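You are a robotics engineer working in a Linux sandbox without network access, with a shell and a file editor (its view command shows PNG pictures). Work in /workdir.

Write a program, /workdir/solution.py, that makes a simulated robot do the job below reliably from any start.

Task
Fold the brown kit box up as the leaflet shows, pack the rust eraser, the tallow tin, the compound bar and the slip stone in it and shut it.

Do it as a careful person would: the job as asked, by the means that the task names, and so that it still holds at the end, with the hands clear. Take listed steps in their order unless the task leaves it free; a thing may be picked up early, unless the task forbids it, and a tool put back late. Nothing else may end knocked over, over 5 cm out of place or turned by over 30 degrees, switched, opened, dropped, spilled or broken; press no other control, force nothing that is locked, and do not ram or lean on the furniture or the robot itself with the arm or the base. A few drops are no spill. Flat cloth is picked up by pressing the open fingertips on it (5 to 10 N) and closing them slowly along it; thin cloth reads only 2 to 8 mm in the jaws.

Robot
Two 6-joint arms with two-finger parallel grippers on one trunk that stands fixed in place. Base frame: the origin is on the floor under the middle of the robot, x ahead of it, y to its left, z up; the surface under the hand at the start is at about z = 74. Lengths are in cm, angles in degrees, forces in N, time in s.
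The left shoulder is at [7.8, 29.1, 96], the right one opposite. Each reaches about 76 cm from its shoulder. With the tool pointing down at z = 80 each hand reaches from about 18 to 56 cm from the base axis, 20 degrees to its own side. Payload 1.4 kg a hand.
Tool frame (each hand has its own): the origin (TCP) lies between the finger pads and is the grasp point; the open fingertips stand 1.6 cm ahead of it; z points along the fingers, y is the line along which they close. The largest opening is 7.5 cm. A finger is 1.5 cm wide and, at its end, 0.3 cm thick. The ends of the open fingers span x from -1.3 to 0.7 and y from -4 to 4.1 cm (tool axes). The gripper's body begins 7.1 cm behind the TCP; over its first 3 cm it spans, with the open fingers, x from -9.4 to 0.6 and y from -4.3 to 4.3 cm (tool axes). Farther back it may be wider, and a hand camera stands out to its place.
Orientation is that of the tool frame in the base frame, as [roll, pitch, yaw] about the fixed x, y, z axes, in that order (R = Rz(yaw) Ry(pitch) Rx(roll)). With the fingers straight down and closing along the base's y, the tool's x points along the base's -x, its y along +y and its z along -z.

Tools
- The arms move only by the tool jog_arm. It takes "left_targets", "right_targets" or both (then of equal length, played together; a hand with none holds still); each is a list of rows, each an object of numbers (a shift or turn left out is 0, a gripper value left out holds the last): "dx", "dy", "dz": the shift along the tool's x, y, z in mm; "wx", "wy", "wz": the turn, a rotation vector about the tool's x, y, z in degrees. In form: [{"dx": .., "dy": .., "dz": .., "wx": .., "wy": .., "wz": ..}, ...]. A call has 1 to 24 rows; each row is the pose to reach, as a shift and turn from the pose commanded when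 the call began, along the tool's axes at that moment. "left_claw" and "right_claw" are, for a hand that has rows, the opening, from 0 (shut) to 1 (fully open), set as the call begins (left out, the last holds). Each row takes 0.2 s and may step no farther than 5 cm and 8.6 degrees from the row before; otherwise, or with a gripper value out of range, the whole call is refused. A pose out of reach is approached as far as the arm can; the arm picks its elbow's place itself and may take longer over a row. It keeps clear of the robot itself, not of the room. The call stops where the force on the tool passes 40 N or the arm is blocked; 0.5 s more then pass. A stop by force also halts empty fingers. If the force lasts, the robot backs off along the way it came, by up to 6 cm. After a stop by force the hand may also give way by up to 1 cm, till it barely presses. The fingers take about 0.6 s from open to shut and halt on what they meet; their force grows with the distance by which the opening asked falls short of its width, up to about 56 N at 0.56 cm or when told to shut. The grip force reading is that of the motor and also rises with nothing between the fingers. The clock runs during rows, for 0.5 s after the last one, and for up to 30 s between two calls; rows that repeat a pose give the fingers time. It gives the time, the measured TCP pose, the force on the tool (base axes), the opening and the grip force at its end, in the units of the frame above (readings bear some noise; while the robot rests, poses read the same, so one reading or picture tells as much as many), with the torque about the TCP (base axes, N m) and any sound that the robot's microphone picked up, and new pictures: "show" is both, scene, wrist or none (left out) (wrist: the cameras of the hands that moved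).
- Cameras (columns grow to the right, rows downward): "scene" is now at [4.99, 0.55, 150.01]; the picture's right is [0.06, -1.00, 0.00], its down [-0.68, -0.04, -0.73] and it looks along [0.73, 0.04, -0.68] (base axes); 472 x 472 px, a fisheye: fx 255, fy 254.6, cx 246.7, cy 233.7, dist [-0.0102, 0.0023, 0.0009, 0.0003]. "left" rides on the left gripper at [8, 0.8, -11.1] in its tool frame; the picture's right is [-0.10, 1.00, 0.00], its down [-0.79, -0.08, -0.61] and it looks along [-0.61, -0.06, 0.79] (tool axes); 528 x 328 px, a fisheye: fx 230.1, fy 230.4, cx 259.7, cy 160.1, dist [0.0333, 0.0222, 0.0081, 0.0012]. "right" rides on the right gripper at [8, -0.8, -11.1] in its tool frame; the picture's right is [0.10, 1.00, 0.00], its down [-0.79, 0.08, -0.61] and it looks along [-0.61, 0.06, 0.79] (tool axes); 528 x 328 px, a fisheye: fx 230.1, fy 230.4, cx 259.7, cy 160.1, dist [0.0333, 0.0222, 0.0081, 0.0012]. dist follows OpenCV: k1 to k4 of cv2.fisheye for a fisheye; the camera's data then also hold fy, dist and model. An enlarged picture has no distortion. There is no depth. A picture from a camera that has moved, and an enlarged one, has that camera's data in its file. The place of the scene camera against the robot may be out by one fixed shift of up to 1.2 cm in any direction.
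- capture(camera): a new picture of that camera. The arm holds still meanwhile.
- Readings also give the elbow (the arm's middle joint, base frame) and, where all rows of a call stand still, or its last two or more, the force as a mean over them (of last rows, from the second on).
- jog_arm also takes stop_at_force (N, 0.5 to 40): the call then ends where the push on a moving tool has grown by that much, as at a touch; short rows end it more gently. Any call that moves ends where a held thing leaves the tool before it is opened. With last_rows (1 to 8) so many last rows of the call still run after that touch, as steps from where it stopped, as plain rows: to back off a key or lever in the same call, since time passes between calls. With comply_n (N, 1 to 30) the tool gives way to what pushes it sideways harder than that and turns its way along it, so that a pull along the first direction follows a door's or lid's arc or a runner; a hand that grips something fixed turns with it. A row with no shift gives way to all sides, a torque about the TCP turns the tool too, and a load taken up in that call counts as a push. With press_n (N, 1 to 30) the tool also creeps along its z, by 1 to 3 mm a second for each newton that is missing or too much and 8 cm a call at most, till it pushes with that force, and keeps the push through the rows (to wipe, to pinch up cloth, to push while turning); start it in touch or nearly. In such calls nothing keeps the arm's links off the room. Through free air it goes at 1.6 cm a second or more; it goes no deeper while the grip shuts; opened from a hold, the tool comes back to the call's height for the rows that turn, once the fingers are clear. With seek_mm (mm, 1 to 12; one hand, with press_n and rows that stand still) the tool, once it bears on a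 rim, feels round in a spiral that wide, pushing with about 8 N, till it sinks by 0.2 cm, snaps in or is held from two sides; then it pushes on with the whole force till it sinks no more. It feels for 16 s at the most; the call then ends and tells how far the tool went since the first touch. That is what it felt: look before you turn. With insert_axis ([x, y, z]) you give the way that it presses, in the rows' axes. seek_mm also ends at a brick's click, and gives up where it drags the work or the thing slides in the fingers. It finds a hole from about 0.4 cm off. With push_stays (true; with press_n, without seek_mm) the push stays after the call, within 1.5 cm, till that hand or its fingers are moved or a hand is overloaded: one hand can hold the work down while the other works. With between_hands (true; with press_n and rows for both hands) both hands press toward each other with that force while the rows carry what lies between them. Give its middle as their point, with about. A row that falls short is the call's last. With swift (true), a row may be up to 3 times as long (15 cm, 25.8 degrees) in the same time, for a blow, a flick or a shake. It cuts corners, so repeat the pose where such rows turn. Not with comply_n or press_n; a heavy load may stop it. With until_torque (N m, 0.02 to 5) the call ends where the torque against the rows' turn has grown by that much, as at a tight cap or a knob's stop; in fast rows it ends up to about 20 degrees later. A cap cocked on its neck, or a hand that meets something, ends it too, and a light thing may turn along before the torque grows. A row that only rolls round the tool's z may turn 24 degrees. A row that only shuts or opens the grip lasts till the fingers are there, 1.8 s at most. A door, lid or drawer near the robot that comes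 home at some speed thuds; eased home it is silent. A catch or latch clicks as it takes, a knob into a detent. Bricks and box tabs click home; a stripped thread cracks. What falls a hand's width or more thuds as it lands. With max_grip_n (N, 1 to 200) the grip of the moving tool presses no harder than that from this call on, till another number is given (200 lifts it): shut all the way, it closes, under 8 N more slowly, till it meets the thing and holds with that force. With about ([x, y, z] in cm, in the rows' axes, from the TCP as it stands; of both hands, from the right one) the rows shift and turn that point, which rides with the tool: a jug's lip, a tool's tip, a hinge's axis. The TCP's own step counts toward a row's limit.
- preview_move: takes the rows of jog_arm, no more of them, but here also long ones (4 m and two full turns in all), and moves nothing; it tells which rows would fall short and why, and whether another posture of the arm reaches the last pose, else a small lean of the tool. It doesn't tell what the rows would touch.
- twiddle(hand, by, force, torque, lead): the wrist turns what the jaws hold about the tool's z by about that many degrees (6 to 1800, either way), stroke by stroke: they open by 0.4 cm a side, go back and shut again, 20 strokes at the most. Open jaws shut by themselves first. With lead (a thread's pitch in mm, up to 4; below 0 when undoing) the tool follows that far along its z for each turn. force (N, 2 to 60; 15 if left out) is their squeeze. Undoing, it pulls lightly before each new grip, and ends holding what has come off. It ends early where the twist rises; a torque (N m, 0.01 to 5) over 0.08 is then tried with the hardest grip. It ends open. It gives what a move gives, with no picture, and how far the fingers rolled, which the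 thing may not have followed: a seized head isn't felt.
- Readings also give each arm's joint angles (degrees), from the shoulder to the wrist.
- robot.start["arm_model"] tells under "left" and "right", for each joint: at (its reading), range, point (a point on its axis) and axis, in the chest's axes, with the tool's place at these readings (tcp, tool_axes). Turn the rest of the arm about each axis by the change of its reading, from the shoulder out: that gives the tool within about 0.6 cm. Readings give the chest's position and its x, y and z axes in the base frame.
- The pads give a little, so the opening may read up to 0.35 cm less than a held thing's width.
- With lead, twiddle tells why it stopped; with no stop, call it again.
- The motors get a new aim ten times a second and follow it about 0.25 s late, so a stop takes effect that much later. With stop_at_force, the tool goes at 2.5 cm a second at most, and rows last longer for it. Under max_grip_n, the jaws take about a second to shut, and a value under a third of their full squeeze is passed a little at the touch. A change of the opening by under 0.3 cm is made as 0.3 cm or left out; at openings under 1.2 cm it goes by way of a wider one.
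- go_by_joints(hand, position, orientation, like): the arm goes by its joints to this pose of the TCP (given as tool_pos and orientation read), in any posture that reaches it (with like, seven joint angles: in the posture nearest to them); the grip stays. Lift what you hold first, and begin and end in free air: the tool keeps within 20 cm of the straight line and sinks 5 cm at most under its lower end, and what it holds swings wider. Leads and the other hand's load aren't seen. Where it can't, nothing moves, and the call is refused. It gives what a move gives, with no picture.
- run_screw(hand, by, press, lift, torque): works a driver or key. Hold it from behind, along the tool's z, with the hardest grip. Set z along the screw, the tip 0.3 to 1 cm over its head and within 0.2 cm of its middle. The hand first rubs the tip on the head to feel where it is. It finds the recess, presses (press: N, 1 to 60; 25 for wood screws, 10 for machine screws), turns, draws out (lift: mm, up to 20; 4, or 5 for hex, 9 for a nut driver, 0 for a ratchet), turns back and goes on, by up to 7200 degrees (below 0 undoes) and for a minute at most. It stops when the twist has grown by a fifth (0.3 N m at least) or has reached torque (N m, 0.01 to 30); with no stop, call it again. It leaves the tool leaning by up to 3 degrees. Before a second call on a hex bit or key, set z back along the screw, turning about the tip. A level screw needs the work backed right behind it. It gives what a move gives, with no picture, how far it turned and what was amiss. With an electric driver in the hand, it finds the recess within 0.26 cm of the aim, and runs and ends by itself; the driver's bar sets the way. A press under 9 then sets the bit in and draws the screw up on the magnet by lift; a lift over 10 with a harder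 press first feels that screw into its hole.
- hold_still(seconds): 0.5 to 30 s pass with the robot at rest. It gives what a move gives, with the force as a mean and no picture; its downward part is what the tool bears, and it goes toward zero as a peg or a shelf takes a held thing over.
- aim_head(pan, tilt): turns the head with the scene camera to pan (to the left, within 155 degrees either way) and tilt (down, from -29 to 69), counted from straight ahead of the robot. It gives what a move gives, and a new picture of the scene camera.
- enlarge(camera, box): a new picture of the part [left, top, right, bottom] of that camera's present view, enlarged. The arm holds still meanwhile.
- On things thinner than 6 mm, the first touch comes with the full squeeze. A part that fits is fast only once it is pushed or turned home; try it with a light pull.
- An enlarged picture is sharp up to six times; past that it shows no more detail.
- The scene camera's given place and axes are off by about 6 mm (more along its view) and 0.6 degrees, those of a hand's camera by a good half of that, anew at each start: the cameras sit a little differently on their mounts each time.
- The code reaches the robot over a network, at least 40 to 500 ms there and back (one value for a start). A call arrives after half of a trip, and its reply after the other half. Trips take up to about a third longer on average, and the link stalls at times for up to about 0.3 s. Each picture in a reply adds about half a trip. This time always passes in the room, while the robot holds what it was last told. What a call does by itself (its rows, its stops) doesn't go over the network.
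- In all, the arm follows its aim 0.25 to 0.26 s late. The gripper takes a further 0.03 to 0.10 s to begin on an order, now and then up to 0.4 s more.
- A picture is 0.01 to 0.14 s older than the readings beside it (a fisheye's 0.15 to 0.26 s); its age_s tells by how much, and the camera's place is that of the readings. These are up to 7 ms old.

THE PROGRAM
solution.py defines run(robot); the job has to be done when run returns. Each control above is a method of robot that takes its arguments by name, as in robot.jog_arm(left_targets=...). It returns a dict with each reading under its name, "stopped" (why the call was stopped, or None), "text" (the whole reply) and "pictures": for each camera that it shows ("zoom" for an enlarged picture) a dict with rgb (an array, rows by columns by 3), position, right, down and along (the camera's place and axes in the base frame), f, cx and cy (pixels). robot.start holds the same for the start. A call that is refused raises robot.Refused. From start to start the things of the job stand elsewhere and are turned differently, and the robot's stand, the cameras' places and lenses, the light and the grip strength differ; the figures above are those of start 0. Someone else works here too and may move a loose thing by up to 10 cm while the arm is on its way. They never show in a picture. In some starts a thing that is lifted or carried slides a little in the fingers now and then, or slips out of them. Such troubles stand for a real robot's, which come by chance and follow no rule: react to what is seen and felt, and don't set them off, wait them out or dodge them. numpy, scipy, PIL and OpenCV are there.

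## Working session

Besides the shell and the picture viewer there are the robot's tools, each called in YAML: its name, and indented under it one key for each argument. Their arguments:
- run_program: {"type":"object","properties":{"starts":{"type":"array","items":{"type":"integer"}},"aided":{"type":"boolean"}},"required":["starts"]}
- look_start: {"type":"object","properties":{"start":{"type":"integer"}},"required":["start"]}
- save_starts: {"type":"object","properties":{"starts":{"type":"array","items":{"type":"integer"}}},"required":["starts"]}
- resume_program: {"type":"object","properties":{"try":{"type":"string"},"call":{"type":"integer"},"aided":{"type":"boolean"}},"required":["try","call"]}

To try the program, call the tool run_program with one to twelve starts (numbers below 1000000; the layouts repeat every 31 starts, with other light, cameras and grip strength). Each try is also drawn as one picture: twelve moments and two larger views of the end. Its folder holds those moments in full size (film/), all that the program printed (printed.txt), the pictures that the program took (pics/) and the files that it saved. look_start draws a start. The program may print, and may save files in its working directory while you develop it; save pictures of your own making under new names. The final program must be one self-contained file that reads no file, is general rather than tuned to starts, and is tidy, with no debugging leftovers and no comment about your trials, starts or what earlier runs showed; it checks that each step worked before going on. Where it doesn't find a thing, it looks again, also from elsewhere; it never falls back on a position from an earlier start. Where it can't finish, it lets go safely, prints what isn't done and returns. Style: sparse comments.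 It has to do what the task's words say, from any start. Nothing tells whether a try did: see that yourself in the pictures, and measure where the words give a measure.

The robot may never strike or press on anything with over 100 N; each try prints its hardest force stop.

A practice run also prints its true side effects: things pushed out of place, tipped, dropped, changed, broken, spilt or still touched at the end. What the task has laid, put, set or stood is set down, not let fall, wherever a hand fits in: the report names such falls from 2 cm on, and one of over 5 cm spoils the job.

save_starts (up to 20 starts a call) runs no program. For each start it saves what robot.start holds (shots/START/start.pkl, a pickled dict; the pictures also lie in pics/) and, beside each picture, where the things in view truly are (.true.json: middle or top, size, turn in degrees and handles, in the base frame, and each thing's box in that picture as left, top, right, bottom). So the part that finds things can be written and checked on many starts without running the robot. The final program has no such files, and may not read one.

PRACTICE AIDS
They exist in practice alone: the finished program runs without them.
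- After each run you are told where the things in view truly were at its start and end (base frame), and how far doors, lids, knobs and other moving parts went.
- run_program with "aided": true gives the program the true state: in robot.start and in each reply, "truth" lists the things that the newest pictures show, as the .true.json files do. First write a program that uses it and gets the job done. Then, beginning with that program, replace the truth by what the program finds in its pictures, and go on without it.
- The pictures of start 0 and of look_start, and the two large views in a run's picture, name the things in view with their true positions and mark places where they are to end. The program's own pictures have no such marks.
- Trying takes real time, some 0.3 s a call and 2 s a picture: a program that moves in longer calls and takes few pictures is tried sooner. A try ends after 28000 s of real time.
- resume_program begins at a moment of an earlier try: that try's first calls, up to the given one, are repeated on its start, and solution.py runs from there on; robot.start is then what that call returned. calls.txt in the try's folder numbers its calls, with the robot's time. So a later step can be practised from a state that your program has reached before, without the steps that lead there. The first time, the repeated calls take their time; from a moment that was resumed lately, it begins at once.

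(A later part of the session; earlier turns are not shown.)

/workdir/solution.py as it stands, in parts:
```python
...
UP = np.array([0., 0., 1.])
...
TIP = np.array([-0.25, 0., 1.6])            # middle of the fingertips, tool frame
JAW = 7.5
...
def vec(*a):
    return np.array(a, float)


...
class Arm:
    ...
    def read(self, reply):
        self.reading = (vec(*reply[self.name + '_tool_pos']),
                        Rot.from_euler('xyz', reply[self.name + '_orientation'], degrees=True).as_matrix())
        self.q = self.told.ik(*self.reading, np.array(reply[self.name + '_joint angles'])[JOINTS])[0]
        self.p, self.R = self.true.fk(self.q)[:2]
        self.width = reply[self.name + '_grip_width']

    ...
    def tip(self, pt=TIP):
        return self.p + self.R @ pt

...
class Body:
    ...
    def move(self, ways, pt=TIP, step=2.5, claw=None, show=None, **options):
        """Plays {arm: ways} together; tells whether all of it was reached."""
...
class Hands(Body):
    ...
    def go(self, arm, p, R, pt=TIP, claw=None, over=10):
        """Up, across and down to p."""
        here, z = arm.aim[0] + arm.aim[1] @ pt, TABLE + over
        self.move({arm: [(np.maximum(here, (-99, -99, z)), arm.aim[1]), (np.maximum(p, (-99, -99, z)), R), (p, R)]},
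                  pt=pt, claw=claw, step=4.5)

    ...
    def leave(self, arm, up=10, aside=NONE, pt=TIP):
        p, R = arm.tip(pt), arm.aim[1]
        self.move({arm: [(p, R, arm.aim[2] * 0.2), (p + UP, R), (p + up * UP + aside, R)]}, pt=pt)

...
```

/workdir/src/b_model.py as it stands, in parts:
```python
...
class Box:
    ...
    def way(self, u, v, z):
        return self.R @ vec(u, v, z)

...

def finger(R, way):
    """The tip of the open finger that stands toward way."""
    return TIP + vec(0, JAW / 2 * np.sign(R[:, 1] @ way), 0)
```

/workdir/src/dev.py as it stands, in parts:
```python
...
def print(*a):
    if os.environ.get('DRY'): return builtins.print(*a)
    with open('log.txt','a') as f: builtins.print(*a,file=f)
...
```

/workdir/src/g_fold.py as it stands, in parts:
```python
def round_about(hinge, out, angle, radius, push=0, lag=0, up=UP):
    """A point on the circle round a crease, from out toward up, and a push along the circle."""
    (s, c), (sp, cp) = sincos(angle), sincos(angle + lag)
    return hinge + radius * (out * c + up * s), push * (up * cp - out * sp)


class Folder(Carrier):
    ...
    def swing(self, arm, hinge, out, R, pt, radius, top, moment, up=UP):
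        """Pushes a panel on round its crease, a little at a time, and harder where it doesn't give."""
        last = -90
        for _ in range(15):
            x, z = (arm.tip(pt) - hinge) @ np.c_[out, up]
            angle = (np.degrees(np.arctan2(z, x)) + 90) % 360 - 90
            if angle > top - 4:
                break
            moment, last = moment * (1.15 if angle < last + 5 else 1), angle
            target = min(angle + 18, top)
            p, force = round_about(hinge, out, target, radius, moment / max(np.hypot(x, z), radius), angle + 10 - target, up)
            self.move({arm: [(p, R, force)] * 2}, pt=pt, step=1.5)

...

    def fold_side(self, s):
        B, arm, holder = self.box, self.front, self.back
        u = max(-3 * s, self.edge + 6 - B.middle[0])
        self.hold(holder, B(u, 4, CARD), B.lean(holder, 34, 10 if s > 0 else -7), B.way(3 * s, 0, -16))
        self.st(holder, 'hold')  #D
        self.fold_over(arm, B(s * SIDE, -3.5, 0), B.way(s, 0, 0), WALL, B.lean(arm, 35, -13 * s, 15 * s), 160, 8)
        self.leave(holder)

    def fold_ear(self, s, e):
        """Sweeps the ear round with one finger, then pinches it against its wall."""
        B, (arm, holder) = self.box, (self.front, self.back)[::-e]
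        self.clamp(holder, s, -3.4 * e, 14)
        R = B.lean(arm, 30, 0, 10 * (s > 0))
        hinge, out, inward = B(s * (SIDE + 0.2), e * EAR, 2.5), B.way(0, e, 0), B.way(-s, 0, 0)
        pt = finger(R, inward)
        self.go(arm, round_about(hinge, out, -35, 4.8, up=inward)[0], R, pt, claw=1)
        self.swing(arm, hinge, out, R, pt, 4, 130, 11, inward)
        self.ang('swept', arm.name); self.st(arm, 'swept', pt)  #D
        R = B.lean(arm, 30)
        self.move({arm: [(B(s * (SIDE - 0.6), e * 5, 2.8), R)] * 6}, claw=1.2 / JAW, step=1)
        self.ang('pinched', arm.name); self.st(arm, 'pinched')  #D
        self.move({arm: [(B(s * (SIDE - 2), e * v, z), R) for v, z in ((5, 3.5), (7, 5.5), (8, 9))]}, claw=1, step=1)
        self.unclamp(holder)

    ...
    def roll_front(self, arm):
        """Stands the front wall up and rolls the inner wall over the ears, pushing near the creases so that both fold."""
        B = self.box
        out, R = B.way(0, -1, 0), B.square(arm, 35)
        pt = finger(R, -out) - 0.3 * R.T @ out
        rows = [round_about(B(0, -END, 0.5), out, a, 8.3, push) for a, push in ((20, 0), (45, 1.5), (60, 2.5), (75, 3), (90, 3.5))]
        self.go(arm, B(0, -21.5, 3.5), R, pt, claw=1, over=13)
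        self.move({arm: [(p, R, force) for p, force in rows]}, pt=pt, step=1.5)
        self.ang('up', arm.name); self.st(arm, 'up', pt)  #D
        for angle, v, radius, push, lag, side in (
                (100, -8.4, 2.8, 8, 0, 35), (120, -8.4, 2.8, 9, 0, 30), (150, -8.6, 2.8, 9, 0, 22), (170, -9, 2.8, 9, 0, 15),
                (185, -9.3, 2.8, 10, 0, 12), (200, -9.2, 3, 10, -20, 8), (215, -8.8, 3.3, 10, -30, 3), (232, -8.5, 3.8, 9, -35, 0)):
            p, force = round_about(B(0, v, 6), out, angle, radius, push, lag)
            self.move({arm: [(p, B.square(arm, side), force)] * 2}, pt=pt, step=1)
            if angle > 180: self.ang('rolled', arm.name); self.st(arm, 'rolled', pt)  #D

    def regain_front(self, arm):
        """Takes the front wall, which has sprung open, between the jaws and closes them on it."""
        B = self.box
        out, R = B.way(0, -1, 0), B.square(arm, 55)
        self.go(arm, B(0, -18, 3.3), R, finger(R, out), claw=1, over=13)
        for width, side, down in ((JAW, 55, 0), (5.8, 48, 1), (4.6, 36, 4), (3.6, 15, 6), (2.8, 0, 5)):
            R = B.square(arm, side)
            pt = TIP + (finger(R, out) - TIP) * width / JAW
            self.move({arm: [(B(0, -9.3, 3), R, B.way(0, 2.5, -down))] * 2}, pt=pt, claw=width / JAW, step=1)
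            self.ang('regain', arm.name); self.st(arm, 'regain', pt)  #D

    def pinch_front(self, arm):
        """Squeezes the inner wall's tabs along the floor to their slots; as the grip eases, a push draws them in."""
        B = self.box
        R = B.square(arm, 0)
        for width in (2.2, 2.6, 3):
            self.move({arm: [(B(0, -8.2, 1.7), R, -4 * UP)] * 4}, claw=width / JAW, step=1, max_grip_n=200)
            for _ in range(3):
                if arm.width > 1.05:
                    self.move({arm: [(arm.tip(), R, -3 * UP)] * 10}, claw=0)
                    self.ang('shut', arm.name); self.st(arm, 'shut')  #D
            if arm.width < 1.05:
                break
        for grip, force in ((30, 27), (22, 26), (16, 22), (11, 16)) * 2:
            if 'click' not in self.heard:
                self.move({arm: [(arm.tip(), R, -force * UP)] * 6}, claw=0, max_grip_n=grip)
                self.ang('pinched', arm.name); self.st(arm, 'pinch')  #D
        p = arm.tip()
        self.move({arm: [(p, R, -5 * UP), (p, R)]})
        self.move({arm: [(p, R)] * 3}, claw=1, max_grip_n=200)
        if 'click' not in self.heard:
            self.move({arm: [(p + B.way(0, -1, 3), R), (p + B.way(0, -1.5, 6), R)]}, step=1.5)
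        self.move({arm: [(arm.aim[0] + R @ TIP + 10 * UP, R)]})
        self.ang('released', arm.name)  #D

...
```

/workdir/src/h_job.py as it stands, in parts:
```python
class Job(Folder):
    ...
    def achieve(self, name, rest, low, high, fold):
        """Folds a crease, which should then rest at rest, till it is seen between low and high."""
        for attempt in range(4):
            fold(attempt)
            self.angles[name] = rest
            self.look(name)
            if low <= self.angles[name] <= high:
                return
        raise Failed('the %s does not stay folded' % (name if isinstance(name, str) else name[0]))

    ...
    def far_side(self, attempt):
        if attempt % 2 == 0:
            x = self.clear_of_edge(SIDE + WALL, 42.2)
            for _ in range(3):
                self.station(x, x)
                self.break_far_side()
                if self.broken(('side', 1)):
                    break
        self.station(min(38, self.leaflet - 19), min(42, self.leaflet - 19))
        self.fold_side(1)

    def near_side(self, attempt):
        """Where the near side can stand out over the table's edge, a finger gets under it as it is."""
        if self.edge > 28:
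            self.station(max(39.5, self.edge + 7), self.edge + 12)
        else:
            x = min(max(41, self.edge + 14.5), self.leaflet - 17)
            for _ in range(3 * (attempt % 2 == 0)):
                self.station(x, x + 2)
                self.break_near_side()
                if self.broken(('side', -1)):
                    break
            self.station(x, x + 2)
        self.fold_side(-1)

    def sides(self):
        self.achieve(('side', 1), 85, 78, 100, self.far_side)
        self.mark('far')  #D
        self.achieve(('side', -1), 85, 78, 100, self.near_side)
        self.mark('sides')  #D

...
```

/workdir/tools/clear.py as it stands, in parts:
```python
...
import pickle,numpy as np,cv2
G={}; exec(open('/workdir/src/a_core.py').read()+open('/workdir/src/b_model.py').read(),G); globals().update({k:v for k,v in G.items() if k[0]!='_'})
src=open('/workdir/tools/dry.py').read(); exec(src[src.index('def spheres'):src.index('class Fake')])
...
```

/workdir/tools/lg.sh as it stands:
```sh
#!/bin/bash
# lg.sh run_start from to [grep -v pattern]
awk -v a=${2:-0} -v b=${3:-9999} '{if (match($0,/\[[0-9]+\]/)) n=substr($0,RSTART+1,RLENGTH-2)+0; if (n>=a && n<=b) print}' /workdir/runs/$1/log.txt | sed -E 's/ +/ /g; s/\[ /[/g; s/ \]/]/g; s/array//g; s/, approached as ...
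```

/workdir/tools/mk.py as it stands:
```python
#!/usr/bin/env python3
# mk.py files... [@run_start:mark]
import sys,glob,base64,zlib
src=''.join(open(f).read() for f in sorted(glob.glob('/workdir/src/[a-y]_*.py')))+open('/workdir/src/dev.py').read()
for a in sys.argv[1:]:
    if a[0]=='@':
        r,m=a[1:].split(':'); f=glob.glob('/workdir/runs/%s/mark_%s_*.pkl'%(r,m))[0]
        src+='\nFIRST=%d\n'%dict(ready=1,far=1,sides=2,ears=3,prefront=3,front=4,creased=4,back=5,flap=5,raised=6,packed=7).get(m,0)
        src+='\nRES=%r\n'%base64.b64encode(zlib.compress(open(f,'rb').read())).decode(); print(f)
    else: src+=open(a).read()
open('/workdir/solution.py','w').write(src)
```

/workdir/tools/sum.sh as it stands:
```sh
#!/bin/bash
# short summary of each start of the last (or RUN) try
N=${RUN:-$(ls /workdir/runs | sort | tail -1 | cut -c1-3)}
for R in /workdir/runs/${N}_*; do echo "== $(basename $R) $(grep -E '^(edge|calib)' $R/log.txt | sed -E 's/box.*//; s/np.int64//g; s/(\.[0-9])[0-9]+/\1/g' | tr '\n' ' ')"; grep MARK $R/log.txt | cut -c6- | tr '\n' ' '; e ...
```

View /workdir/runs/058_start23/film.png

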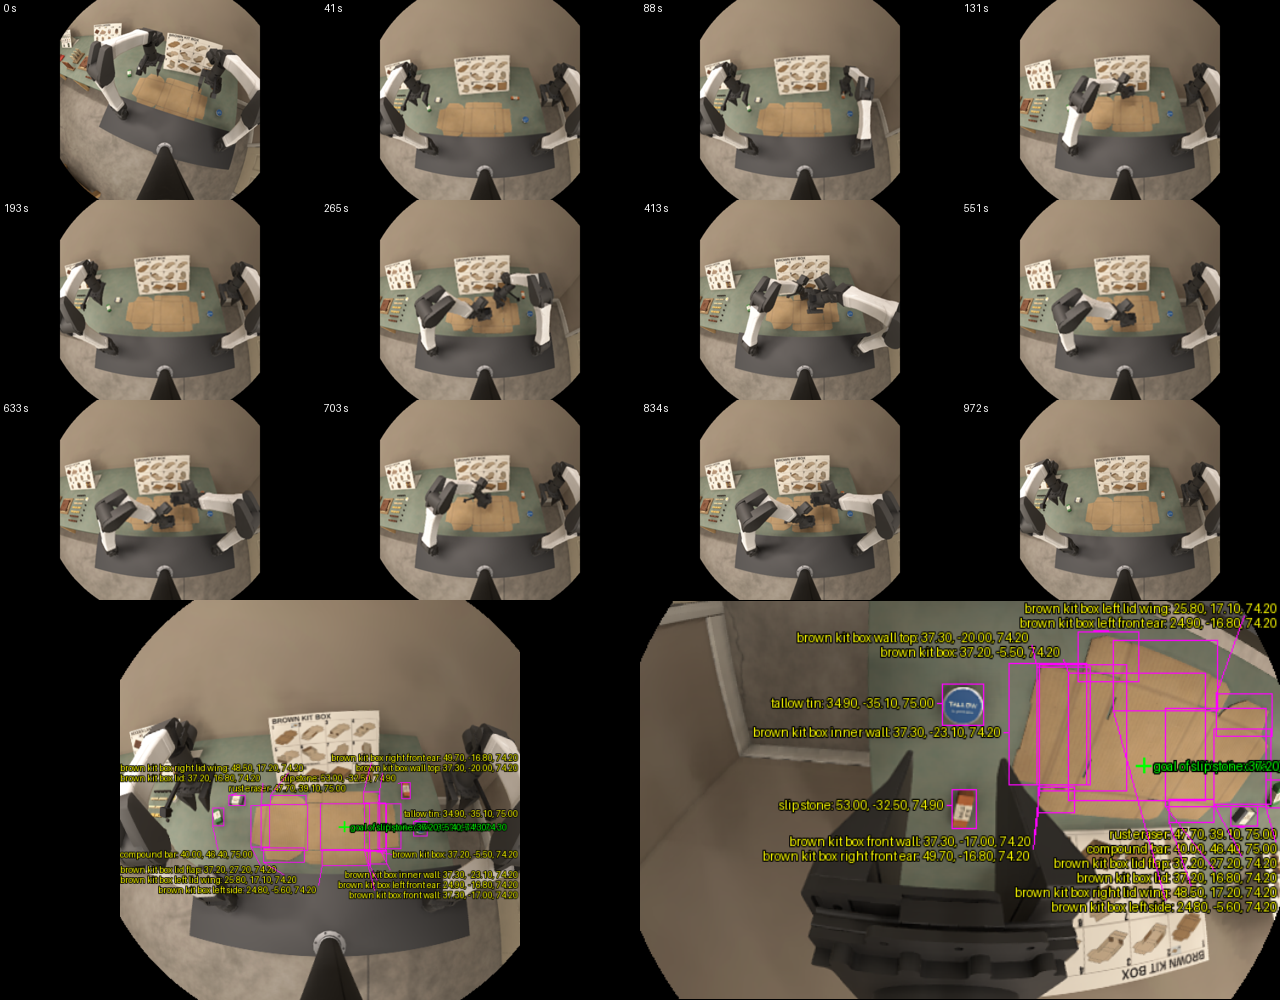

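```bash
cd /workdir && python3 - <<'EOF'
p='src/g_fold.py'; s=open(p).read()
s=s.replace("15 * s), 160, 8)\n        self.leave(holder)","15 * s), top, 8)\n        self.leave(holder)\n        self.angles.update({('ear', s, e): -15 for e in (-1, 1)})")
s=s.replace("def fold_side(self, s):","def fold_side(self, s, top):")
s=s.replace('''        pt = finger(R, inward)
        self.go(arm, round_about(hinge, out, -35, 4.8, up=inward)[0], R, pt, claw=1)''','''        pt = finger(R, inward, 5.7)
        self.go(arm, round_about(hinge, out, -55, 4.8, up=inward)[0], R, pt, claw=5.7 / JAW)''')
s=s.replace("for _ in range(15):\n            x, z","for _ in range(16):\n            x, z")
s=s.replace("pt = TIP + (finger(R, out) - TIP) * width / JAW\n            self.move({arm: [(B(0, -9.3, 3), R, B.way(0, 2.5, -down))] * 2}, pt=pt,","pt = finger(R, out, width)\n            self.move({arm: [(B(0, -9.3, 3), R, B.way(0, 2.5, -down))] * 2}, pt=pt,")
s=s.replace("(200, -9.2, 3, 10, -20, 8), (215, -8.8, 3.3, 10, -30, 3), (232, -8.5, 3.8, 9, -35, 0)","(197, -9, 3.4, 10, 0, 8), (213, -8.7, 3.9, 10, -15, 3), (232, -8.5, 3.9, 9, -35, 0)")
s=s.replace('''            if 'click' not in self.heard:
                self.move({arm: [(arm.tip(), R, -force * UP)] * 6}''','''            if 'click' not in self.heard and 0.5 < arm.width < 1.05:
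                self.move({arm: [(arm.tip(), R, -force * UP)] * 6}''')
open(p,'w').write(s)
p='src/b_model.py'; s=open(p).read()
s=s.replace("def finger(R, way):","def finger(R, way, width=JAW):").replace("vec(0, JAW / 2 * np.sign","vec(0, width / 2 * np.sign")
open(p,'w').write(s)
p='src/h_job.py'; s=open(p).read()
s=s.replace("if low <= self.angles[name] <= high:","if low - 2 * attempt <= self.angles[name] <= high:")
s=s.replace('''        if attempt % 2 == 0:
            x = self.clear_of_edge''','''        if attempt % 2 == 0 and self.angles.get(('side', 1), 0) < 76:
            x = self.clear_of_edge''')
s=s.replace("for _ in range(3 * (attempt % 2 == 0)):","for _ in range(3 * (self.angles.get(('side', -1), 0) < 5)):")
s=s.replace("self.fold_side(1)","self.fold_side(1, 152 + 3 * attempt)").replace("self.fold_side(-1)","self.fold_side(-1, 152 + 3 * attempt)")
s=s.replace("85, 78, 100, self.far_side","90, 85, 100, self.far_side").replace("85, 78, 100, self.near_side","90, 85, 100, self.near_side")
open(p,'w').write(s)
EOF
python3 tools/mk.py; python3 -c "import ast;ast.parse(open('solution.py').read())"
```

```text
(no output)
```

run_program:
  starts: [1,20,5,23]
  aided: true

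```text
start 1: the program ran to its end; ended at 1205 s after 534 calls; force stops 0; side effects: none; picture: runs/068_start1/film.png
truly, at the start (base frame, cm): brown kit box middle [43.0, -5.8, 74.1], turned 5.0 degrees; rust eraser middle [28.8, 29.8, 75.0], turned -16.0 degrees; brown kit box inside top [43.0, -5.7, 74.3], turned 5.0 degrees; tallow tin middle [32.6, -39.8, 75.0], turned 162.0 degrees; compound bar middle [45.7, 39.8, 75.0], turned -84.0 degrees; slip stone middle [56.1, -33.9, 74.9], turned 162.0 degrees; brown kit box left front ear middle [31.7, -18.2, 74.1], turned to -0.0 degrees (shut 90.0, open 0.0); brown kit box left side middle [30.7, -7.0, 74.1], turned to 0.0 degrees (shut 90.0, open 0.0); brown kit box left back ear middle [29.6, 4.2, 74.1], turned to 0.0 degrees (shut 90.0, open 0.0); brown kit box left lid wing middle [29.6, 15.7, 74.1], turned to 0.0 degrees (shut 90.0, open 0.0); brown kit box front wall middle [44.1, -17.2, 74.1], turned to -0.0 degrees (shut 90.0, open 0.0); brown kit box wall top middle [44.4, -20.3, 74.1], turned to -0.0 degrees (shut 90.0, open 0.0); brown kit box inner wall middle [44.7, -23.3, 74.1], turned to -0.0 degrees (shut 90.0, open 0.0); brown kit box back wall middle [41.9, 5.5, 74.1], turned to -0.0 degrees (shut 90.0, open 0.0); brown kit box lid middle [40.9, 16.4, 74.1], turned to 0.0 degrees (shut 90.0, open 0.0); brown kit box lid flap middle [39.9, 26.8, 74.1], turned to 0.0 degrees (shut 90.0, open 0.0)
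truly, at the end (base frame, cm): brown kit box middle [41.5, -5.4, 74.1], turned -1.0 degrees; brown kit box wall top middle [41.4, -13.8, 79.7], turned to 80.4 degrees (shut 90.0, open 0.0); brown kit box front wall middle [41.4, -14.1, 76.9], turned to 89.6 degrees (shut 90.0, open 0.0); brown kit box inner wall middle [41.4, -13.4, 77.1], turned to 98.8 degrees (shut 90.0, open 0.0); brown kit box lid flap middle [41.4, -12.9, 76.7], turned to 85.4 degrees (shut 90.0, open 0.0); brown kit box left side middle [31.9, -5.3, 76.9], turned to 89.7 degrees (shut 90.0, open 0.0); brown kit box left lid wing middle [32.7, -4.9, 77.2], turned to 98.7 degrees (shut 90.0, open 0.0); brown kit box lid middle [41.5, -4.7, 79.3], turned to 94.4 degrees (shut 90.0, open 0.0); brown kit box left back ear middle [34.9, 3.0, 76.9], turned to 89.5 degrees (shut 90.0, open 0.0); brown kit box back wall middle [41.6, 3.4, 76.9], turned to 87.9 degrees (shut 90.0, open 0.0); brown kit box right lid wing middle [50.4, -5.1, 77.2], turned to 98.3 degrees (shut 90.0, open 0.0); brown kit box right side middle [51.2, -5.5, 76.9], turned to 89.7 degrees (shut 90.0, open 0.0)
truly, parts that move: brown kit box left front ear turns from 90 (shut) to 0 (open) degrees: -0 at the start, -71.8 to 168.9 on the way, 89.6 at the end; brown kit box left side turns from 90 (shut) to 0 (open) degrees: 0 at the start, 0 to 158.9 on the way, 89.7 at the end; brown kit box left back ear turns from 90 (shut) to 0 (open) degrees: 0 at the start, -71.7 to 166.2 on the way, 89.5 at the end; brown kit box left lid wing turns from 90 (shut) to 0 (open) degrees: 0 at the start, 0 to 171.4 on the way, 98.7 at the end; brown kit box front wall turns from 90 (shut) to 0 (open) degrees: -0 at the start, -0 to 90.9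 on the way, 89.6 at the end; brown kit box wall top turns from 90 (shut) to 0 (open) degrees: -0 at the start, -0 to 97 on the way, 80.4 at the end; brown kit box inner wall turns from 90 (shut) to 0 (open) degrees: -0 at the start, -0 to 108.8 on the way, 98.8 at the end; brown kit box back wall turns from 90 (shut) to 0 (open) degrees: -0 at the start, -2.8 to 90.5 on the way, 87.9 at the end

start 20: the program ran to its end; ended at 1175 s after 559 calls; force stops 0; side effects: none; picture: runs/068_start20/film.png
truly, at the start (base frame, cm): brown kit box middle [44.7, -13.9, 74.2], turned -157.0 degrees; rust eraser middle [31.1, 32.8, 75.0], turned -101.0 degrees; brown kit box inside top [44.8, -14.0, 74.3], turned -157.0 degrees; tallow tin middle [30.4, -51.0, 75.0], turned 41.0 degrees; compound bar middle [49.1, 29.2, 75.0], turned -21.0 degrees; slip stone middle [28.7, -32.1, 74.9], turned 17.0 degrees; brown kit box right back ear middle [37.8, -29.2, 74.2], turned to -0.0 degrees (shut 90.0, open 0.0); brown kit box inner wall middle [37.7, 2.2, 74.2], turned to 0.0 degrees (shut 90.0, open 0.0); brown kit box wall top middle [38.9, -0.6, 74.2], turned to -0.0 degrees (shut 90.0, open 0.0); brown kit box right side middle [33.3, -18.8, 74.2], turned to -0.0 degrees (shut 90.0, open 0.0); brown kit box right lid wing middle [43.3, -39.2, 74.2], turned to -0.0 degrees (shut 90.0, open 0.0); brown kit box back wall middle [49.3, -24.4, 74.2], turned to -0.1 degrees (shut 90.0, open 0.0); brown kit box front wall middle [40.2, -3.4, 74.2], turned to 0.0 degrees (shut 90.0, open 0.0); brown kit box right front ear middle [28.9, -8.5, 74.2], turned to 0.0 degrees (shut 90.0, open 0.0); brown kit box lid middle [53.6, -34.4, 74.2], turned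 to 0.1 degrees (shut 90.0, open 0.0); brown kit box left front ear middle [51.6, 1.4, 74.2], turned to 0.0 degrees (shut 90.0, open 0.0)
truly, at the end (base frame, cm): brown kit box middle [41.7, 5.2, 74.1], turned -177.0 degrees; brown kit box wall top middle [41.3, 13.6, 79.7], turned to 81.3 degrees (shut 90.0, open 0.0); brown kit box right front ear middle [34.6, 13.3, 76.9], turned to 89.6 degrees (shut 90.0, open 0.0); brown kit box front wall middle [41.3, 13.9, 76.9], turned to 89.6 degrees (shut 90.0, open 0.0); brown kit box inner wall middle [41.3, 13.2, 77.0], turned to 97.9 degrees (shut 90.0, open 0.0); brown kit box lid flap middle [41.3, 12.7, 76.7], turned to 85.4 degrees (shut 90.0, open 0.0); post cap middle [41.9, 60.0, 74.8], turned -90.0 degrees; post cap middle [47.1, 60.0, 74.8], turned -90.0 degrees; brown kit box right side middle [32.0, 4.8, 76.9], turned to 89.7 degrees (shut 90.0, open 0.0); brown kit box right lid wing middle [32.7, 4.4, 77.2], turned to 96.0 degrees (shut 90.0, open 0.0); brown kit box lid middle [41.7, 4.5, 79.3], turned to 94.4 degrees (shut 90.0, open 0.0); light puck middle [53.5, 60.0, 75.4], turned -90.0 degrees; brown kit box right back ear middle [35.3, -3.4, 76.9], turned to 89.9 degrees (shut 90.0, open 0.0); brown kit box back wall middle [42.1, -3.5, 76.9], turned to 87.9 degrees (shut 90.0, open 0.0); brown kit box left lid wing middle [50.6, 5.2, 77.2], turned to 96.5 degrees (shut 90.0, open 0.0); walnut rail middle [30.0, 72.0, 74.6], turned -90.0 degrees
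truly, parts that move: brown kit box right back ear turns from 90 (shut) to 0 (open) degrees: -0 at the start, -62.3 to 171.4 on the way, 89.9 at the end; brown kit box inner wall turns from 90 (shut) to 0 (open) degrees: 0 at the start, 0 to 110.4 on the way, 97.9 at the end; brown kit box wall top turns from 90 (shut) to 0 (open) degrees: -0 at the start, -0 to 97.2 on the way, 81.3 at the end; brown kit box right side turns from 90 (shut) to 0 (open) degrees: -0 at the start, -0 to 156.1 on the way, 89.7 at the end; brown kit box right lid wing turns from 90 (shut) to 0 (open) degrees: -0 at the start, -0 to 168.7 on the way, 96 at the end; brown kit box back wall turns from 90 (shut) to 0 (open) degrees: -0.1 at the start, -5.8 to 90.5 on the way, 87.9 at the end; brown kit box front wall turns from 90 (shut) to 0 (open) degrees: 0 at the start, -0.1 to 90.6 on the way, 89.6 at the end; brown kit box right front ear turns from 90 (shut) to 0 (open) degrees: 0 at the start, -62.3 to 170.9 on the way, 89.6 at the end

start 5: the program ran to its end; ended at 1242 s after 644 calls; force stops 3, the hardest at 40 N; side effects: none; picture: runs/068_start5/film.png
truly, at the start (base frame, cm): brown kit box middle [52.1, 3.3, 74.1], turned 23.0 degrees; rust eraser middle [73.7, 44.6, 75.0], turned 52.0 degrees; brown kit box inside top [52.0, 3.5, 74.3], turned 23.0 degrees; tallow tin middle [54.4, -45.9, 75.0], turned 108.0 degrees; compound bar middle [44.1, 33.0, 75.3], turned 144.0 degrees; slip stone middle [68.3, -43.2, 74.9], turned 129.0 degrees; brown kit box left lid wing middle [32.8, 19.8, 74.1], turned to 0.0 degrees (shut 90.0, open 0.0); brown kit box left back ear middle [36.3, 8.8, 74.1], turned to 0.0 degrees (shut 90.0, open 0.0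); brown kit box lid middle [43.3, 23.9, 74.1], turned to -0.0 degrees (shut 90.0, open 0.0); brown kit box back wall middle [47.6, 13.9, 74.1], turned to 0.0 degrees (shut 90.0, open 0.0); brown kit box left side middle [40.7, -1.5, 74.1], turned to 0.0 degrees (shut 90.0, open 0.0); brown kit box lid flap middle [39.2, 33.5, 74.1], turned to 0.0 degrees (shut 90.0, open 0.0); brown kit box right lid wing middle [53.6, 28.7, 74.1], turned to 0.0 degrees (shut 90.0, open 0.0); brown kit box right back ear middle [59.1, 18.6, 74.1], turned to 0.0 degrees (shut 90.0, open 0.0); brown kit box left front ear middle [45.1, -11.9, 74.1], turned to 0.0 degrees (shut 90.0, open 0.0); brown kit box right side middle [63.5, 8.2, 74.1], turned to -0.0 degrees (shut 90.0, open 0.0)
truly, at the end (base frame, cm): brown kit box middle [42.7, -6.6, 74.1], turned -5.0 degrees; rust eraser middle [37.2, -2.9, 75.3], turned -4.0 degrees; brown kit box inside top [42.7, -6.4, 74.3], turned -5.0 degrees; tallow tin middle [46.1, -9.7, 75.3], turned 122.0 degrees; compound bar middle [44.4, -1.7, 75.3], turned 175.0 degrees; slip stone middle [38.3, -9.6, 75.2], turned 176.0 degrees; brown kit box lid flap middle [44.4, 14.7, 93.1], turned to 62.0 degrees (shut 90.0, open 0.0); brown kit box left lid wing middle [35.0, 10.2, 85.9], turned to 95.1 degrees (shut 90.0, open 0.0); brown kit box wall top middle [42.0, -14.9, 79.7], turned to 80.4 degrees (shut 90.0, open 0.0); brown kit box lid middle [44.1, 11.0, 84.4], turned to 12.3 degrees (shut 90.0, open 0.0); brown kit box front wall middle [42.0, -15.2, 76.9], turned to 89.6 degrees (shut 90.0, open 0.0); brown kit box inner wall middle [42.0, -14.5, 77.1], turned to 98.7 degrees (shut 90.0, open 0.0); brown kit box right lid wing middle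 [53.0, 8.7, 85.9], turned to 95.6 degrees (shut 90.0, open 0.0); brown kit box left side middle [33.0, -5.8, 76.9], turned to 88.8 degrees (shut 90.0, open 0.0); brown kit box left back ear middle [36.6, 2.3, 77.0], turned to 90.0 degrees (shut 90.0, open 0.0); brown kit box back wall middle [43.6, 4.1, 76.0], turned to 41.6 degrees (shut 90.0, open 0.0)
truly, parts that move: brown kit box left lid wing turns from 90 (shut) to 0 (open) degrees: 0 at the start, -2.6 to 163.3 on the way, 95.1 at the end; brown kit box left back ear turns from 90 (shut) to 0 (open) degrees: 0 at the start, -68.3 to 166.1 on the way, 90 at the end; brown kit box lid turns from 90 (shut) to 0 (open) degrees: -0 at the start, -0.6 to 28.4 on the way, 12.3 at the end; brown kit box back wall turns from 90 (shut) to 0 (open) degrees: 0 at the start, -5.8 to 90.5 on the way, 41.6 at the end; brown kit box left side turns from 90 (shut) to 0 (open) degrees: 0 at the start, -2.3 to 157.9 on the way, 88.8 at the end; brown kit box lid flap turns from 90 (shut) to 0 (open) degrees: 0 at the start, -0.1 to 116.2 on the way, 62 at the end; brown kit box right lid wing turns from 90 (shut) to 0 (open) degrees: 0 at the start, 0 to 168.1 on the way, 95.6 at the end; brown kit box right back ear turns from 90 (shut) to 0 (open) degrees: 0 at the start, -16.2 to 166.8 on the way, 89.9 at the end

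start 23: the program ran to its end; ended at 577 s after 231 calls; force stops 0; side effects: none; picture: runs/068_start23/film.png
truly, at the start (base frame, cm): brown kit box middle [31.2, 0.9, 74.1], turned 0.0 degrees; rust eraser middle [47.7, 39.1, 75.0], turned 89.0 degrees; brown kit box inside top [31.2, 1.1, 74.3], turned 0.0 degrees; tallow tin middle [30.3, -30.5, 75.0], turned 103.0 degrees; compound bar middle [40.0, 46.4, 75.0], turned -150.0 degrees; slip stone middle [49.5, -24.9, 74.9], turned 87.0 degrees; brown kit box front wall middle [31.1, -10.5, 74.1], turned to -0.0 degrees (shut 90.0, open 0.0); brown kit box wall top middle [31.1, -13.6, 74.1], turned to -0.0 degrees (shut 90.0, open 0.0); brown kit box lid middle [31.3, 23.2, 74.1], turned to 0.0 degrees (shut 90.0, open 0.0); brown kit box inner wall middle [31.0, -16.7, 74.1], turned to -0.0 degrees (shut 90.0, open 0.0); brown kit box back wall middle [31.3, 12.3, 74.1], turned to -0.0 degrees (shut 90.0, open 0.0); brown kit box right lid wing middle [42.7, 23.5, 74.1], turned to 0.0 degrees (shut 90.0, open 0.0); brown kit box right front ear middle [43.5, -10.4, 74.1], turned to -0.0 degrees (shut 90.0, open 0.0); brown kit box lid flap middle [31.4, 33.7, 74.1], turned to 0.0 degrees (shut 90.0, open 0.0); brown kit box left front ear middle [18.7, -10.3, 74.1], turned to -0.0 degrees (shut 90.0, open 0.0); brown kit box left lid wing middle [20.0, 23.7, 74.1], turned to 0.0 degrees (shut 90.0, open 0.0)
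truly, at the end (base frame, cm): brown kit box middle [36.2, -5.8, 74.1], turned -1.0 degrees; rust eraser middle [47.7, 39.1, 75.0], turned 89.0 degrees; brown kit box inside top [36.2, -5.6, 74.3], turned -1.0 degrees; tallow tin middle [34.8, -35.1, 75.0], turned 73.0 degrees; compound bar middle [40.0, 46.4, 75.0], turned -150.0 degrees; slip stone middle [52.8, -32.4, 74.9], turned -3.0 degrees; brown kit box inner wall middle [35.8, -23.3, 74.2], turned to -0.0 degrees (shut 90.0, open 0.0); brown kit box lid flap middle [36.9, 27.0, 74.2], turned to 0.0 degrees (shut 90.0, open 0.0); brown kit box wall top middle [35.8, -20.3, 74.2], turned to 0.1 degrees (shut 90.0, open 0.0); brown kit box front wall middle [35.9, -17.2, 74.2], turned to 0.1 degrees (shut 90.0, open 0.0); brown kit box left front ear middle [23.5, -16.8, 74.2], turned to 0.0 degrees (shut 90.0, open 0.0); brown kit box left lid wing middle [25.3, 17.2, 74.2], turned to 0.2 degrees (shut 90.0, open 0.0); brown kit box lid middle [36.6, 16.6, 74.2], turned to -0.0 degrees (shut 90.0, open 0.0); brown kit box right front ear middle [48.3, -17.3, 74.2], turned to 0.0 degrees (shut 90.0, open 0.0); brown kit box right lid wing middle [48.0, 16.7, 74.2], turned to 0.2 degrees (shut 90.0, open 0.0); brown kit box left side middle [23.7, -5.5, 74.2], turned to 0.1 degrees (shut 90.0, open 0.0)
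truly, parts that move: brown kit box front wall turns from 90 (shut) to 0 (open) degrees: -0 at the start, -0 to 0.1 on the way, 0.1 at the end; brown kit box wall top turns from 90 (shut) to 0 (open) degrees: -0 at the start, -0 to 0.2 on the way, 0.1 at the end; brown kit box lid turns from 90 (shut) to 0 (open) degrees: 0 at the start, -0.1 to 0 on the way, -0 at the end; brown kit box inner wall turns from 90 (shut) to 0 (open) degrees: -0 at the start, -0 to -0 on the way, -0 at the end; brown kit box back wall turns from 90 (shut) to 0 (open) degrees: -0 at the start, -0 to 0.1 on the way, 0 at the end; brown kit box right lid wing turns from 90 (shut) to 0 (open) degrees: 0 at the start, 0 to 0.2 on the way, 0.2 at the end; brown kit box right front ear turns from 90 (shut) to 0 (open) degrees: -0 at the start, -0 to -0 on the way, 0 at the end; brown kit box lid flap turns from 90 (shut) to 0 (open) degrees: 0 at the start, 0 to 0 on the way, 0 at the end
```

```bash
cd /workdir && tools/sum.sh 10
```

```text
== 068_start1 edge 23.0 leaflet 67.5  calibration [(7), (7)] 
ready 28 far 86 sides 130 ears 218 prefront 232 front 275 creased 339 back 358 flap 432 raised 446 packed 504 
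  [255] stopped in row 6 (right hand): the held thing left the tool; the commanded pose is now the
  SOUND 267 click, click
The box is folded, packed and shut.
== 068_start20 edge 23.0 leaflet 68.5  calibration [(7), (7)] 
ready 41 far 107 sides 151 ears 223 prefront 237 front 288 creased 350 back 369 flap 443 raised 457 packed 529 
  SOUND 280 click, click
  SOUND 493 thud
  [493] stopped in row 5 (left hand): the held thing left the tool; the commanded pose is now the 
The box is folded, packed and shut.
== 068_start23 edge 19.0 leaflet 54.5  calibration [(7), (7)] 
ready 52 
  [68] stopped in row 17 (right hand): the arm was blocked (arm near the robot's body); the comma
  [69]  right: row 12 (row 12: the arm would meet the robot's body; short by 0.4 cm and 0.0 degrees)
  [70]  right: row 1 (row 1: the arm would meet the robot's body; short by 0.6 cm and 1.0 degrees)
  [82]  right: row 1 (row 1: the arm would meet the robot's body; short by 0.5 cm and 0.0 degrees)
  [83]  right: row 1 (row 1: the arm would meet the robot's body; short by 0.3 cm and 1.0 degrees)
  [94]  right: row 17 (row 17: the arm would meet the robot's body; short by 0.7 cm and 0.0 degrees)
  [95]  right: row 1 (row 1: the arm would meet the robot's body; short by 0.4 cm and 0.0 degrees)
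  [96]  right: row 1 (row 1: the arm would meet the robot's body; short by 0.3 cm and 1.0 degrees)
  [155] stopped in row 17 (right hand): the arm was blocked (arm near the robot's body); the comma
  [156]  right: row 10 (row 10: the arm would meet the robot's body; short by 0.6 cm and 0.0 degrees)
== 068_start5 edge 38.0 leaflet 77.0  calibration [(6), (6)] 
ready 52 far 123 sides 210 ears 369 prefront 392 front 435 creased 478 back 497 flap 570 raised 584 
  [24] stopped in row 4 (left hand): the force on the tool passed its limit at 40 N (the readings
  SOUND 427 click, click
  [622] stopped in row 3 (left hand): the force on the tool passed its limit at 40 N (the readings
  [623] stopped in row 5 (left hand): the force on the tool passed its limit at 40 N (the readings
Stopped: the rust eraser is not found. Not done: packing, shutting the lid.
```

```bash
cd /workdir && tools/lg.sh 068_start23 52 100 | cut -c1-120 | head -24; echo; tools/lg.sh 068_start5 584 650 | cut -c1-140; echo;  tools/lg.sh 068_start20 457 530 | cut -c1-140
```

```text
[52] look (30.9 0.8 -1) q=0.91 : | 31.2 0.9 0 
MARK ready 52
[58] look (35.9 -4.6 -0) q=0.99 : | 36.2 -4.5 0 
[64] look (37.1 -5.7 -1) q=0.99 : | 37.4 -5.6 0 
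[67] hold l at [10.9 2.2 0.9] off [-0.4 -0 -0.2] F [-1.9 -0.1 -10.8] w 0.0
 [68] stopped in row 17 (right hand): the arm was blocked (arm near the robot's body); the comma
 [69] right hand out of reach: row 12 (row 12: the arm would meet the robot's body; short by 0.4 cm and 0.0 degrees)
[69] down r at [-16.3 1.7 2.4] off [0 0 -0] F [0 0 -0] w 7.5
 [70] right hand out of reach: row 1 (row 1: the arm would meet the robot's body; short by 0.6 cm and 1.0 degrees)
[70] in r at [-16.3 1.7 2.4] off [-0 0 0] F [0 0 -0] w 7.5
[72] lift: | 37.5 -5.6 -1 
[72] top r at [-7.6 1.7 17.5] off [3.4 -0 -0.2] F [-0.1 -0.4 0.3] w 7.5
[77] look (37.2 -5.8 -1) q=0.99 side+=0: | 37.5 -5.6 -1 
[80] hold l at [10.5 2.4 0.9] off [-0.5 -0.1 -0.1] F [-1.7 -0.1 -11.2] w 0.0
 [82] right hand out of reach: row 1 (row 1: the arm would meet the robot's body; short by 0.5 cm and 0.0 degrees)
[82] down r at [-16.5 1.3 2.8] off [-0 0 -0] F [-0 -0 0] w 7.5
 [83] right hand out of reach: row 1 (row 1: the arm would meet the robot's body; short by 0.3 cm and 1.0 degrees)
[83] in r at [-16.5 1.3 2.8] off [-0 0 -0] F [-0 -0 0] w 7.5
[85] lift: | 37.5 -5.7 -1 
[85] top r at [-7.9 1.3 17.7] off [3.4 -0 -0.3] F [-0.2 -0.7 0.5] w 7.5
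[90] look (37.2 -5.8 -1) q=0.99 side+=0: | 37.5 -5.6 -1 
[93] hold l at [10.4 2.4 0.9] off [-0.4 0 -0.2] F [-1.7 -0.2 -10.9] w 0.0
 [94] right hand out of reach: row 17 (row 17: the arm would meet the robot's body; short by 0.7 cm and 0.0 degrees)
 [95] right hand out of reach: row 1 (row 1: the arm would meet the robot's body; short by 0.4 cm and 0.0 degrees)

[584] look (43.0 -6.3 -5) q=0.99 back=43: lid 13, back 42 | 43.1 -6.7 -5 
MARK raised 584
 eraser [3.9 51.2 1] 23 tin [14.7 -38.1 1] -67 bar [-5.5 53.8 1] 32 stone [10.7 -28.3 0.9] -2
[589] look (43.1 -6.3 -5) q=0.99 : | 43.1 -6.7 -5 
[601] look (43.1 -6.3 -5) q=0.99 : | 43.1 -6.7 -5 
[613] look (43.0 -6.3 -5) q=0.99 : | 43.1 -6.8 -5 
 [622] stopped in row 3 (left hand): the force on the tool passed its limit at 40 N (the readings
 [623] stopped in row 5 (left hand): the force on the tool passed its limit at 40 N (the readings
[625] look (42.6 -5.9 -4) q=0.99 : | 42.7 -6.6 -5 
Stopped: the rust eraser is not found. Not done: packing, shutting the lid.

[457] look (41.7 6.4 3) q=0.99 back=43: lid 14, back 43 | 41.6 5.7 -177 
MARK raised 457
 eraser [-9.1 -27.6 1] 76 tin [-14.2 56 1] 38 bar [8.5 -30.7 1] -26 stone [-14.6 46.2 0.9] -29
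[462] look (41.7 6.4 3) q=0.99 : | 41.6 5.7 -177 
[474] look (41.7 6.4 2) q=0.99 : | 41.6 5.7 -177 
[486] look (41.7 6.4 2) q=0.99 : | 41.6 5.7 -177 
 SOUND 493 thud
 [493] stopped in row 5 (left hand): the held thing left the tool; the commanded pose is now the 
[496] look (41.7 6.4 2) q=0.99 : | 41.6 5.7 -177 
[501] look (41.7 6.4 2) q=0.99 : | 41.6 5.7 -177 
 eraser [-3.7 2.7 1.3] 1 tin [3.2 -1.2 1.3] 82 bar [8 -29.6 1] -25 stone [-3.7 -2.9 1.2] 0
[516] look (41.7 6.4 2) q=0.98 : | 41.6 5.7 -177 
 eraser [-3.8 2.8 1.3] 1 tin [3.1 -2.1 1.3] 84 bar [3.5 3.1 1.3] 1 stone [-3.7 -2.8 1.2] 0
MARK packed 529
```

```bash
cd /workdir && tools/lg.sh 068_start5 52 392 'look|over:|MARK' | cut -c1-100 
```

```text
[52] look (52.2 3.9 23) q=0.88 : | 52.1 3.3 23 
MARK ready 52
[62] look (44.3 -3.9 10) q=0.91 : | 44.3 -4.4 10 
[71] look (41.8 -5.6 4) q=0.88 : | 41.7 -6.2 4 
[80] look (41.1 -6.0 1) q=0.87 : | 41.1 -6.6 2 
[93] look (41.7 -6.2 3) q=0.88 side+=7: lid 0, wing+ 1, side- 1, back 0 | 41.5 -6.8 3 
[118] over: side+ 141, ear++ -14, ear+- -14 | 41.4 -6.7 2 
[123] look (41.7 -6.1 3) q=0.84 side+=90: ear+- -4 | 41.4 -6.7 2 
MARK far 123
[132] look (44.2 -5.9 3) q=0.90 : | 43.9 -6.5 3 
[141] look (44.7 -6.0 2) q=0.90 : | 44.4 -6.6 2 
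[166] over: side- 143, ear-- -18, ear-+ -18 | 45.1 -6.6 5 
[171] look (45.3 -6.0 5) q=0.93 side-=83: ear-- -9, side- 86, ear-+ -9 | 45.1 -6.6 5 
[177] look (45.2 -6.1 3) q=0.94 : | 44.9 -6.7 3 
[186] look (45.1 -6.1 2) q=0.93 : | 44.8 -6.7 2 
[205] over: side- 156, ear-- -62, ear-+ -62 | 44.9 -6.7 2 
[210] look (45.2 -6.1 2) q=0.87 side-=89: ear-- -38, side- 94, ear-+ -38 | 44.9 -6.7 2 
MARK sides 210
[219] look (47.9 -6.0 3) q=0.93 : | 47.8 -6.5 3 
[228] look (49.1 -5.9 2) q=0.94 : | 49.1 -6.5 2 
[246] look (49.6 -5.7 3) q=0.96 ear--=92: ear-- 92 | 49.6 -6.3 4 
[253] look (45.0 -5.9 2) q=0.86 : | 44.7 -6.5 2 
[259] look (43.7 -5.9 2) q=0.84 : | 43.3 -6.5 1 
[287] look (44.2 -5.0 4) q=0.83 ear+-=26: inner 1, front 0, ear+- 27 | 43.9 -5.5 4 
[296] look (43.1 -5.8 1) q=0.84 : top 1 | 42.8 -6.4 1 
[314] look (43.1 -5.4 -1) q=0.87 ear+-=91: ear+- 91 | 42.9 -5.9 -1 
[333] look (43.7 -5.7 1) q=0.88 ear++=96: | 43.4 -6.2 1 
[342] look (47.7 -5.8 3) q=0.96 : | 47.7 -6.3 3 
[351] look (48.9 -5.9 2) q=0.96 : | 48.9 -6.4 3 
[369] look (49.4 -6.2 0) q=0.99 ear-+=92: ear-+ 90 | 49.4 -6.8 0 
MARK ears 369
[378] look (48.3 -5.9 0) q=0.99 : | 48.3 -6.5 1 
[392] look (48.3 -5.8 1) q=0.99 front=8: front 8 | 48.3 -6.4 1 
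MARK prefront 392
```

```bash
cd /workdir && grep -nE "^ *6(1[4-9]|2[0-6])" runs/068_start5/calls.txt | cut -c1-170; ls runs/068_start5/pics | grep png | tail -12 | tr '\n' ' '; cat tools/mont.py | head -12
```

```text
614:614 1188.1 s jog_arm
615:615 1188.2 s capture
616:616 1189.9 s jog_arm
617:617 1191.9 s jog_arm
618:618 1195.1 s jog_arm
619:619 1196.5 s jog_arm
620:620 1201.6 s jog_arm
621:621 1203.3 s jog_arm
622:622 1204.5 s jog_arm
623:623 1206.1 s jog_arm
624:624 1210.3 s jog_arm
625:625 1210.4 s enlarge
626:626 1213.2 s jog_arm
640_left.png 651_zoom.png 653_right.png 663_zoom.png 665_left.png 676_zoom.png 678_right.png 688_zoom.png 689_zoom.png 690_zoom.png 691_zoom.png 692_zoom.png import sys
from PIL import Image, ImageDraw
import os
def mont(files,out,cols=2,scale=1.0):
    ims=[Image.open(f).convert('RGB') for f in files]
    ims=[i.resize((int(i.width*scale),int(i.height*scale)),Image.LANCZOS) for i in ims]
    w=max(i.width for i in ims); 
    rows=[ims[k:k+cols] for k in range(0,len(ims),cols)]
    hs=[max(i.height for i in r) for r in rows]
    M=Image.new('RGB',(w*cols,sum(hs)))
    d=ImageDraw.Draw(M)
    for k,(i,f) in enumerate(zip(ims,files)):
```

```bash
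cd /workdir && python3 - <<'EOF'
from PIL import Image
import glob
d='runs/068_start5/'
fs=[d+'pics/676_zoom.png',d+'pics/688_zoom.png',sorted(glob.glob(d+'film/*'))[-3],sorted(glob.glob(d+'film/*'))[-1]]
print(sorted(glob.glob(d+'film/*')))
ims=[Image.open(f).convert('RGB') for f in fs[:2]]
ims=[m.resize((560,560)) for m in ims]
o=Image.new('RGB',(1120,560))
for i,m in enumerate(ims): o.paste(m,(i*560,0))
o.save('/tmp/m.png')
EOF
grep -n "stopped in row" runs/068_start5/log.txt | cut -c1-250; grep -n "force" runs/068_start5/printed.txt | head
```

```text
['runs/068_start5/film/00_0s.png', 'runs/068_start5/film/01_55s.png', 'runs/068_start5/film/02_93s.png', 'runs/068_start5/film/03_158s.png', 'runs/068_start5/film/04_252s.png', 'runs/068_start5/film/05_401s.png', 'runs/068_start5/film/06_552s.png', 'runs/068_start5/film/07_757s.png', 'runs/068_start5/film/08_875s.png', 'runs/068_start5/film/09_938s.png', 'runs/068_start5/film/10_1085s.png', 'runs/068_start5/film/11_1242s.png']
4:  [24] stopped in row 4 (left hand): the force on the tool passed its limit at 40 N (the readings
181:  [622] stopped in row 3 (left hand): the force on the tool passed its limit at 40 N (the readings
182:  [623] stopped in row 5 (left hand): the force on the tool passed its limit at 40 N (the readings
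```

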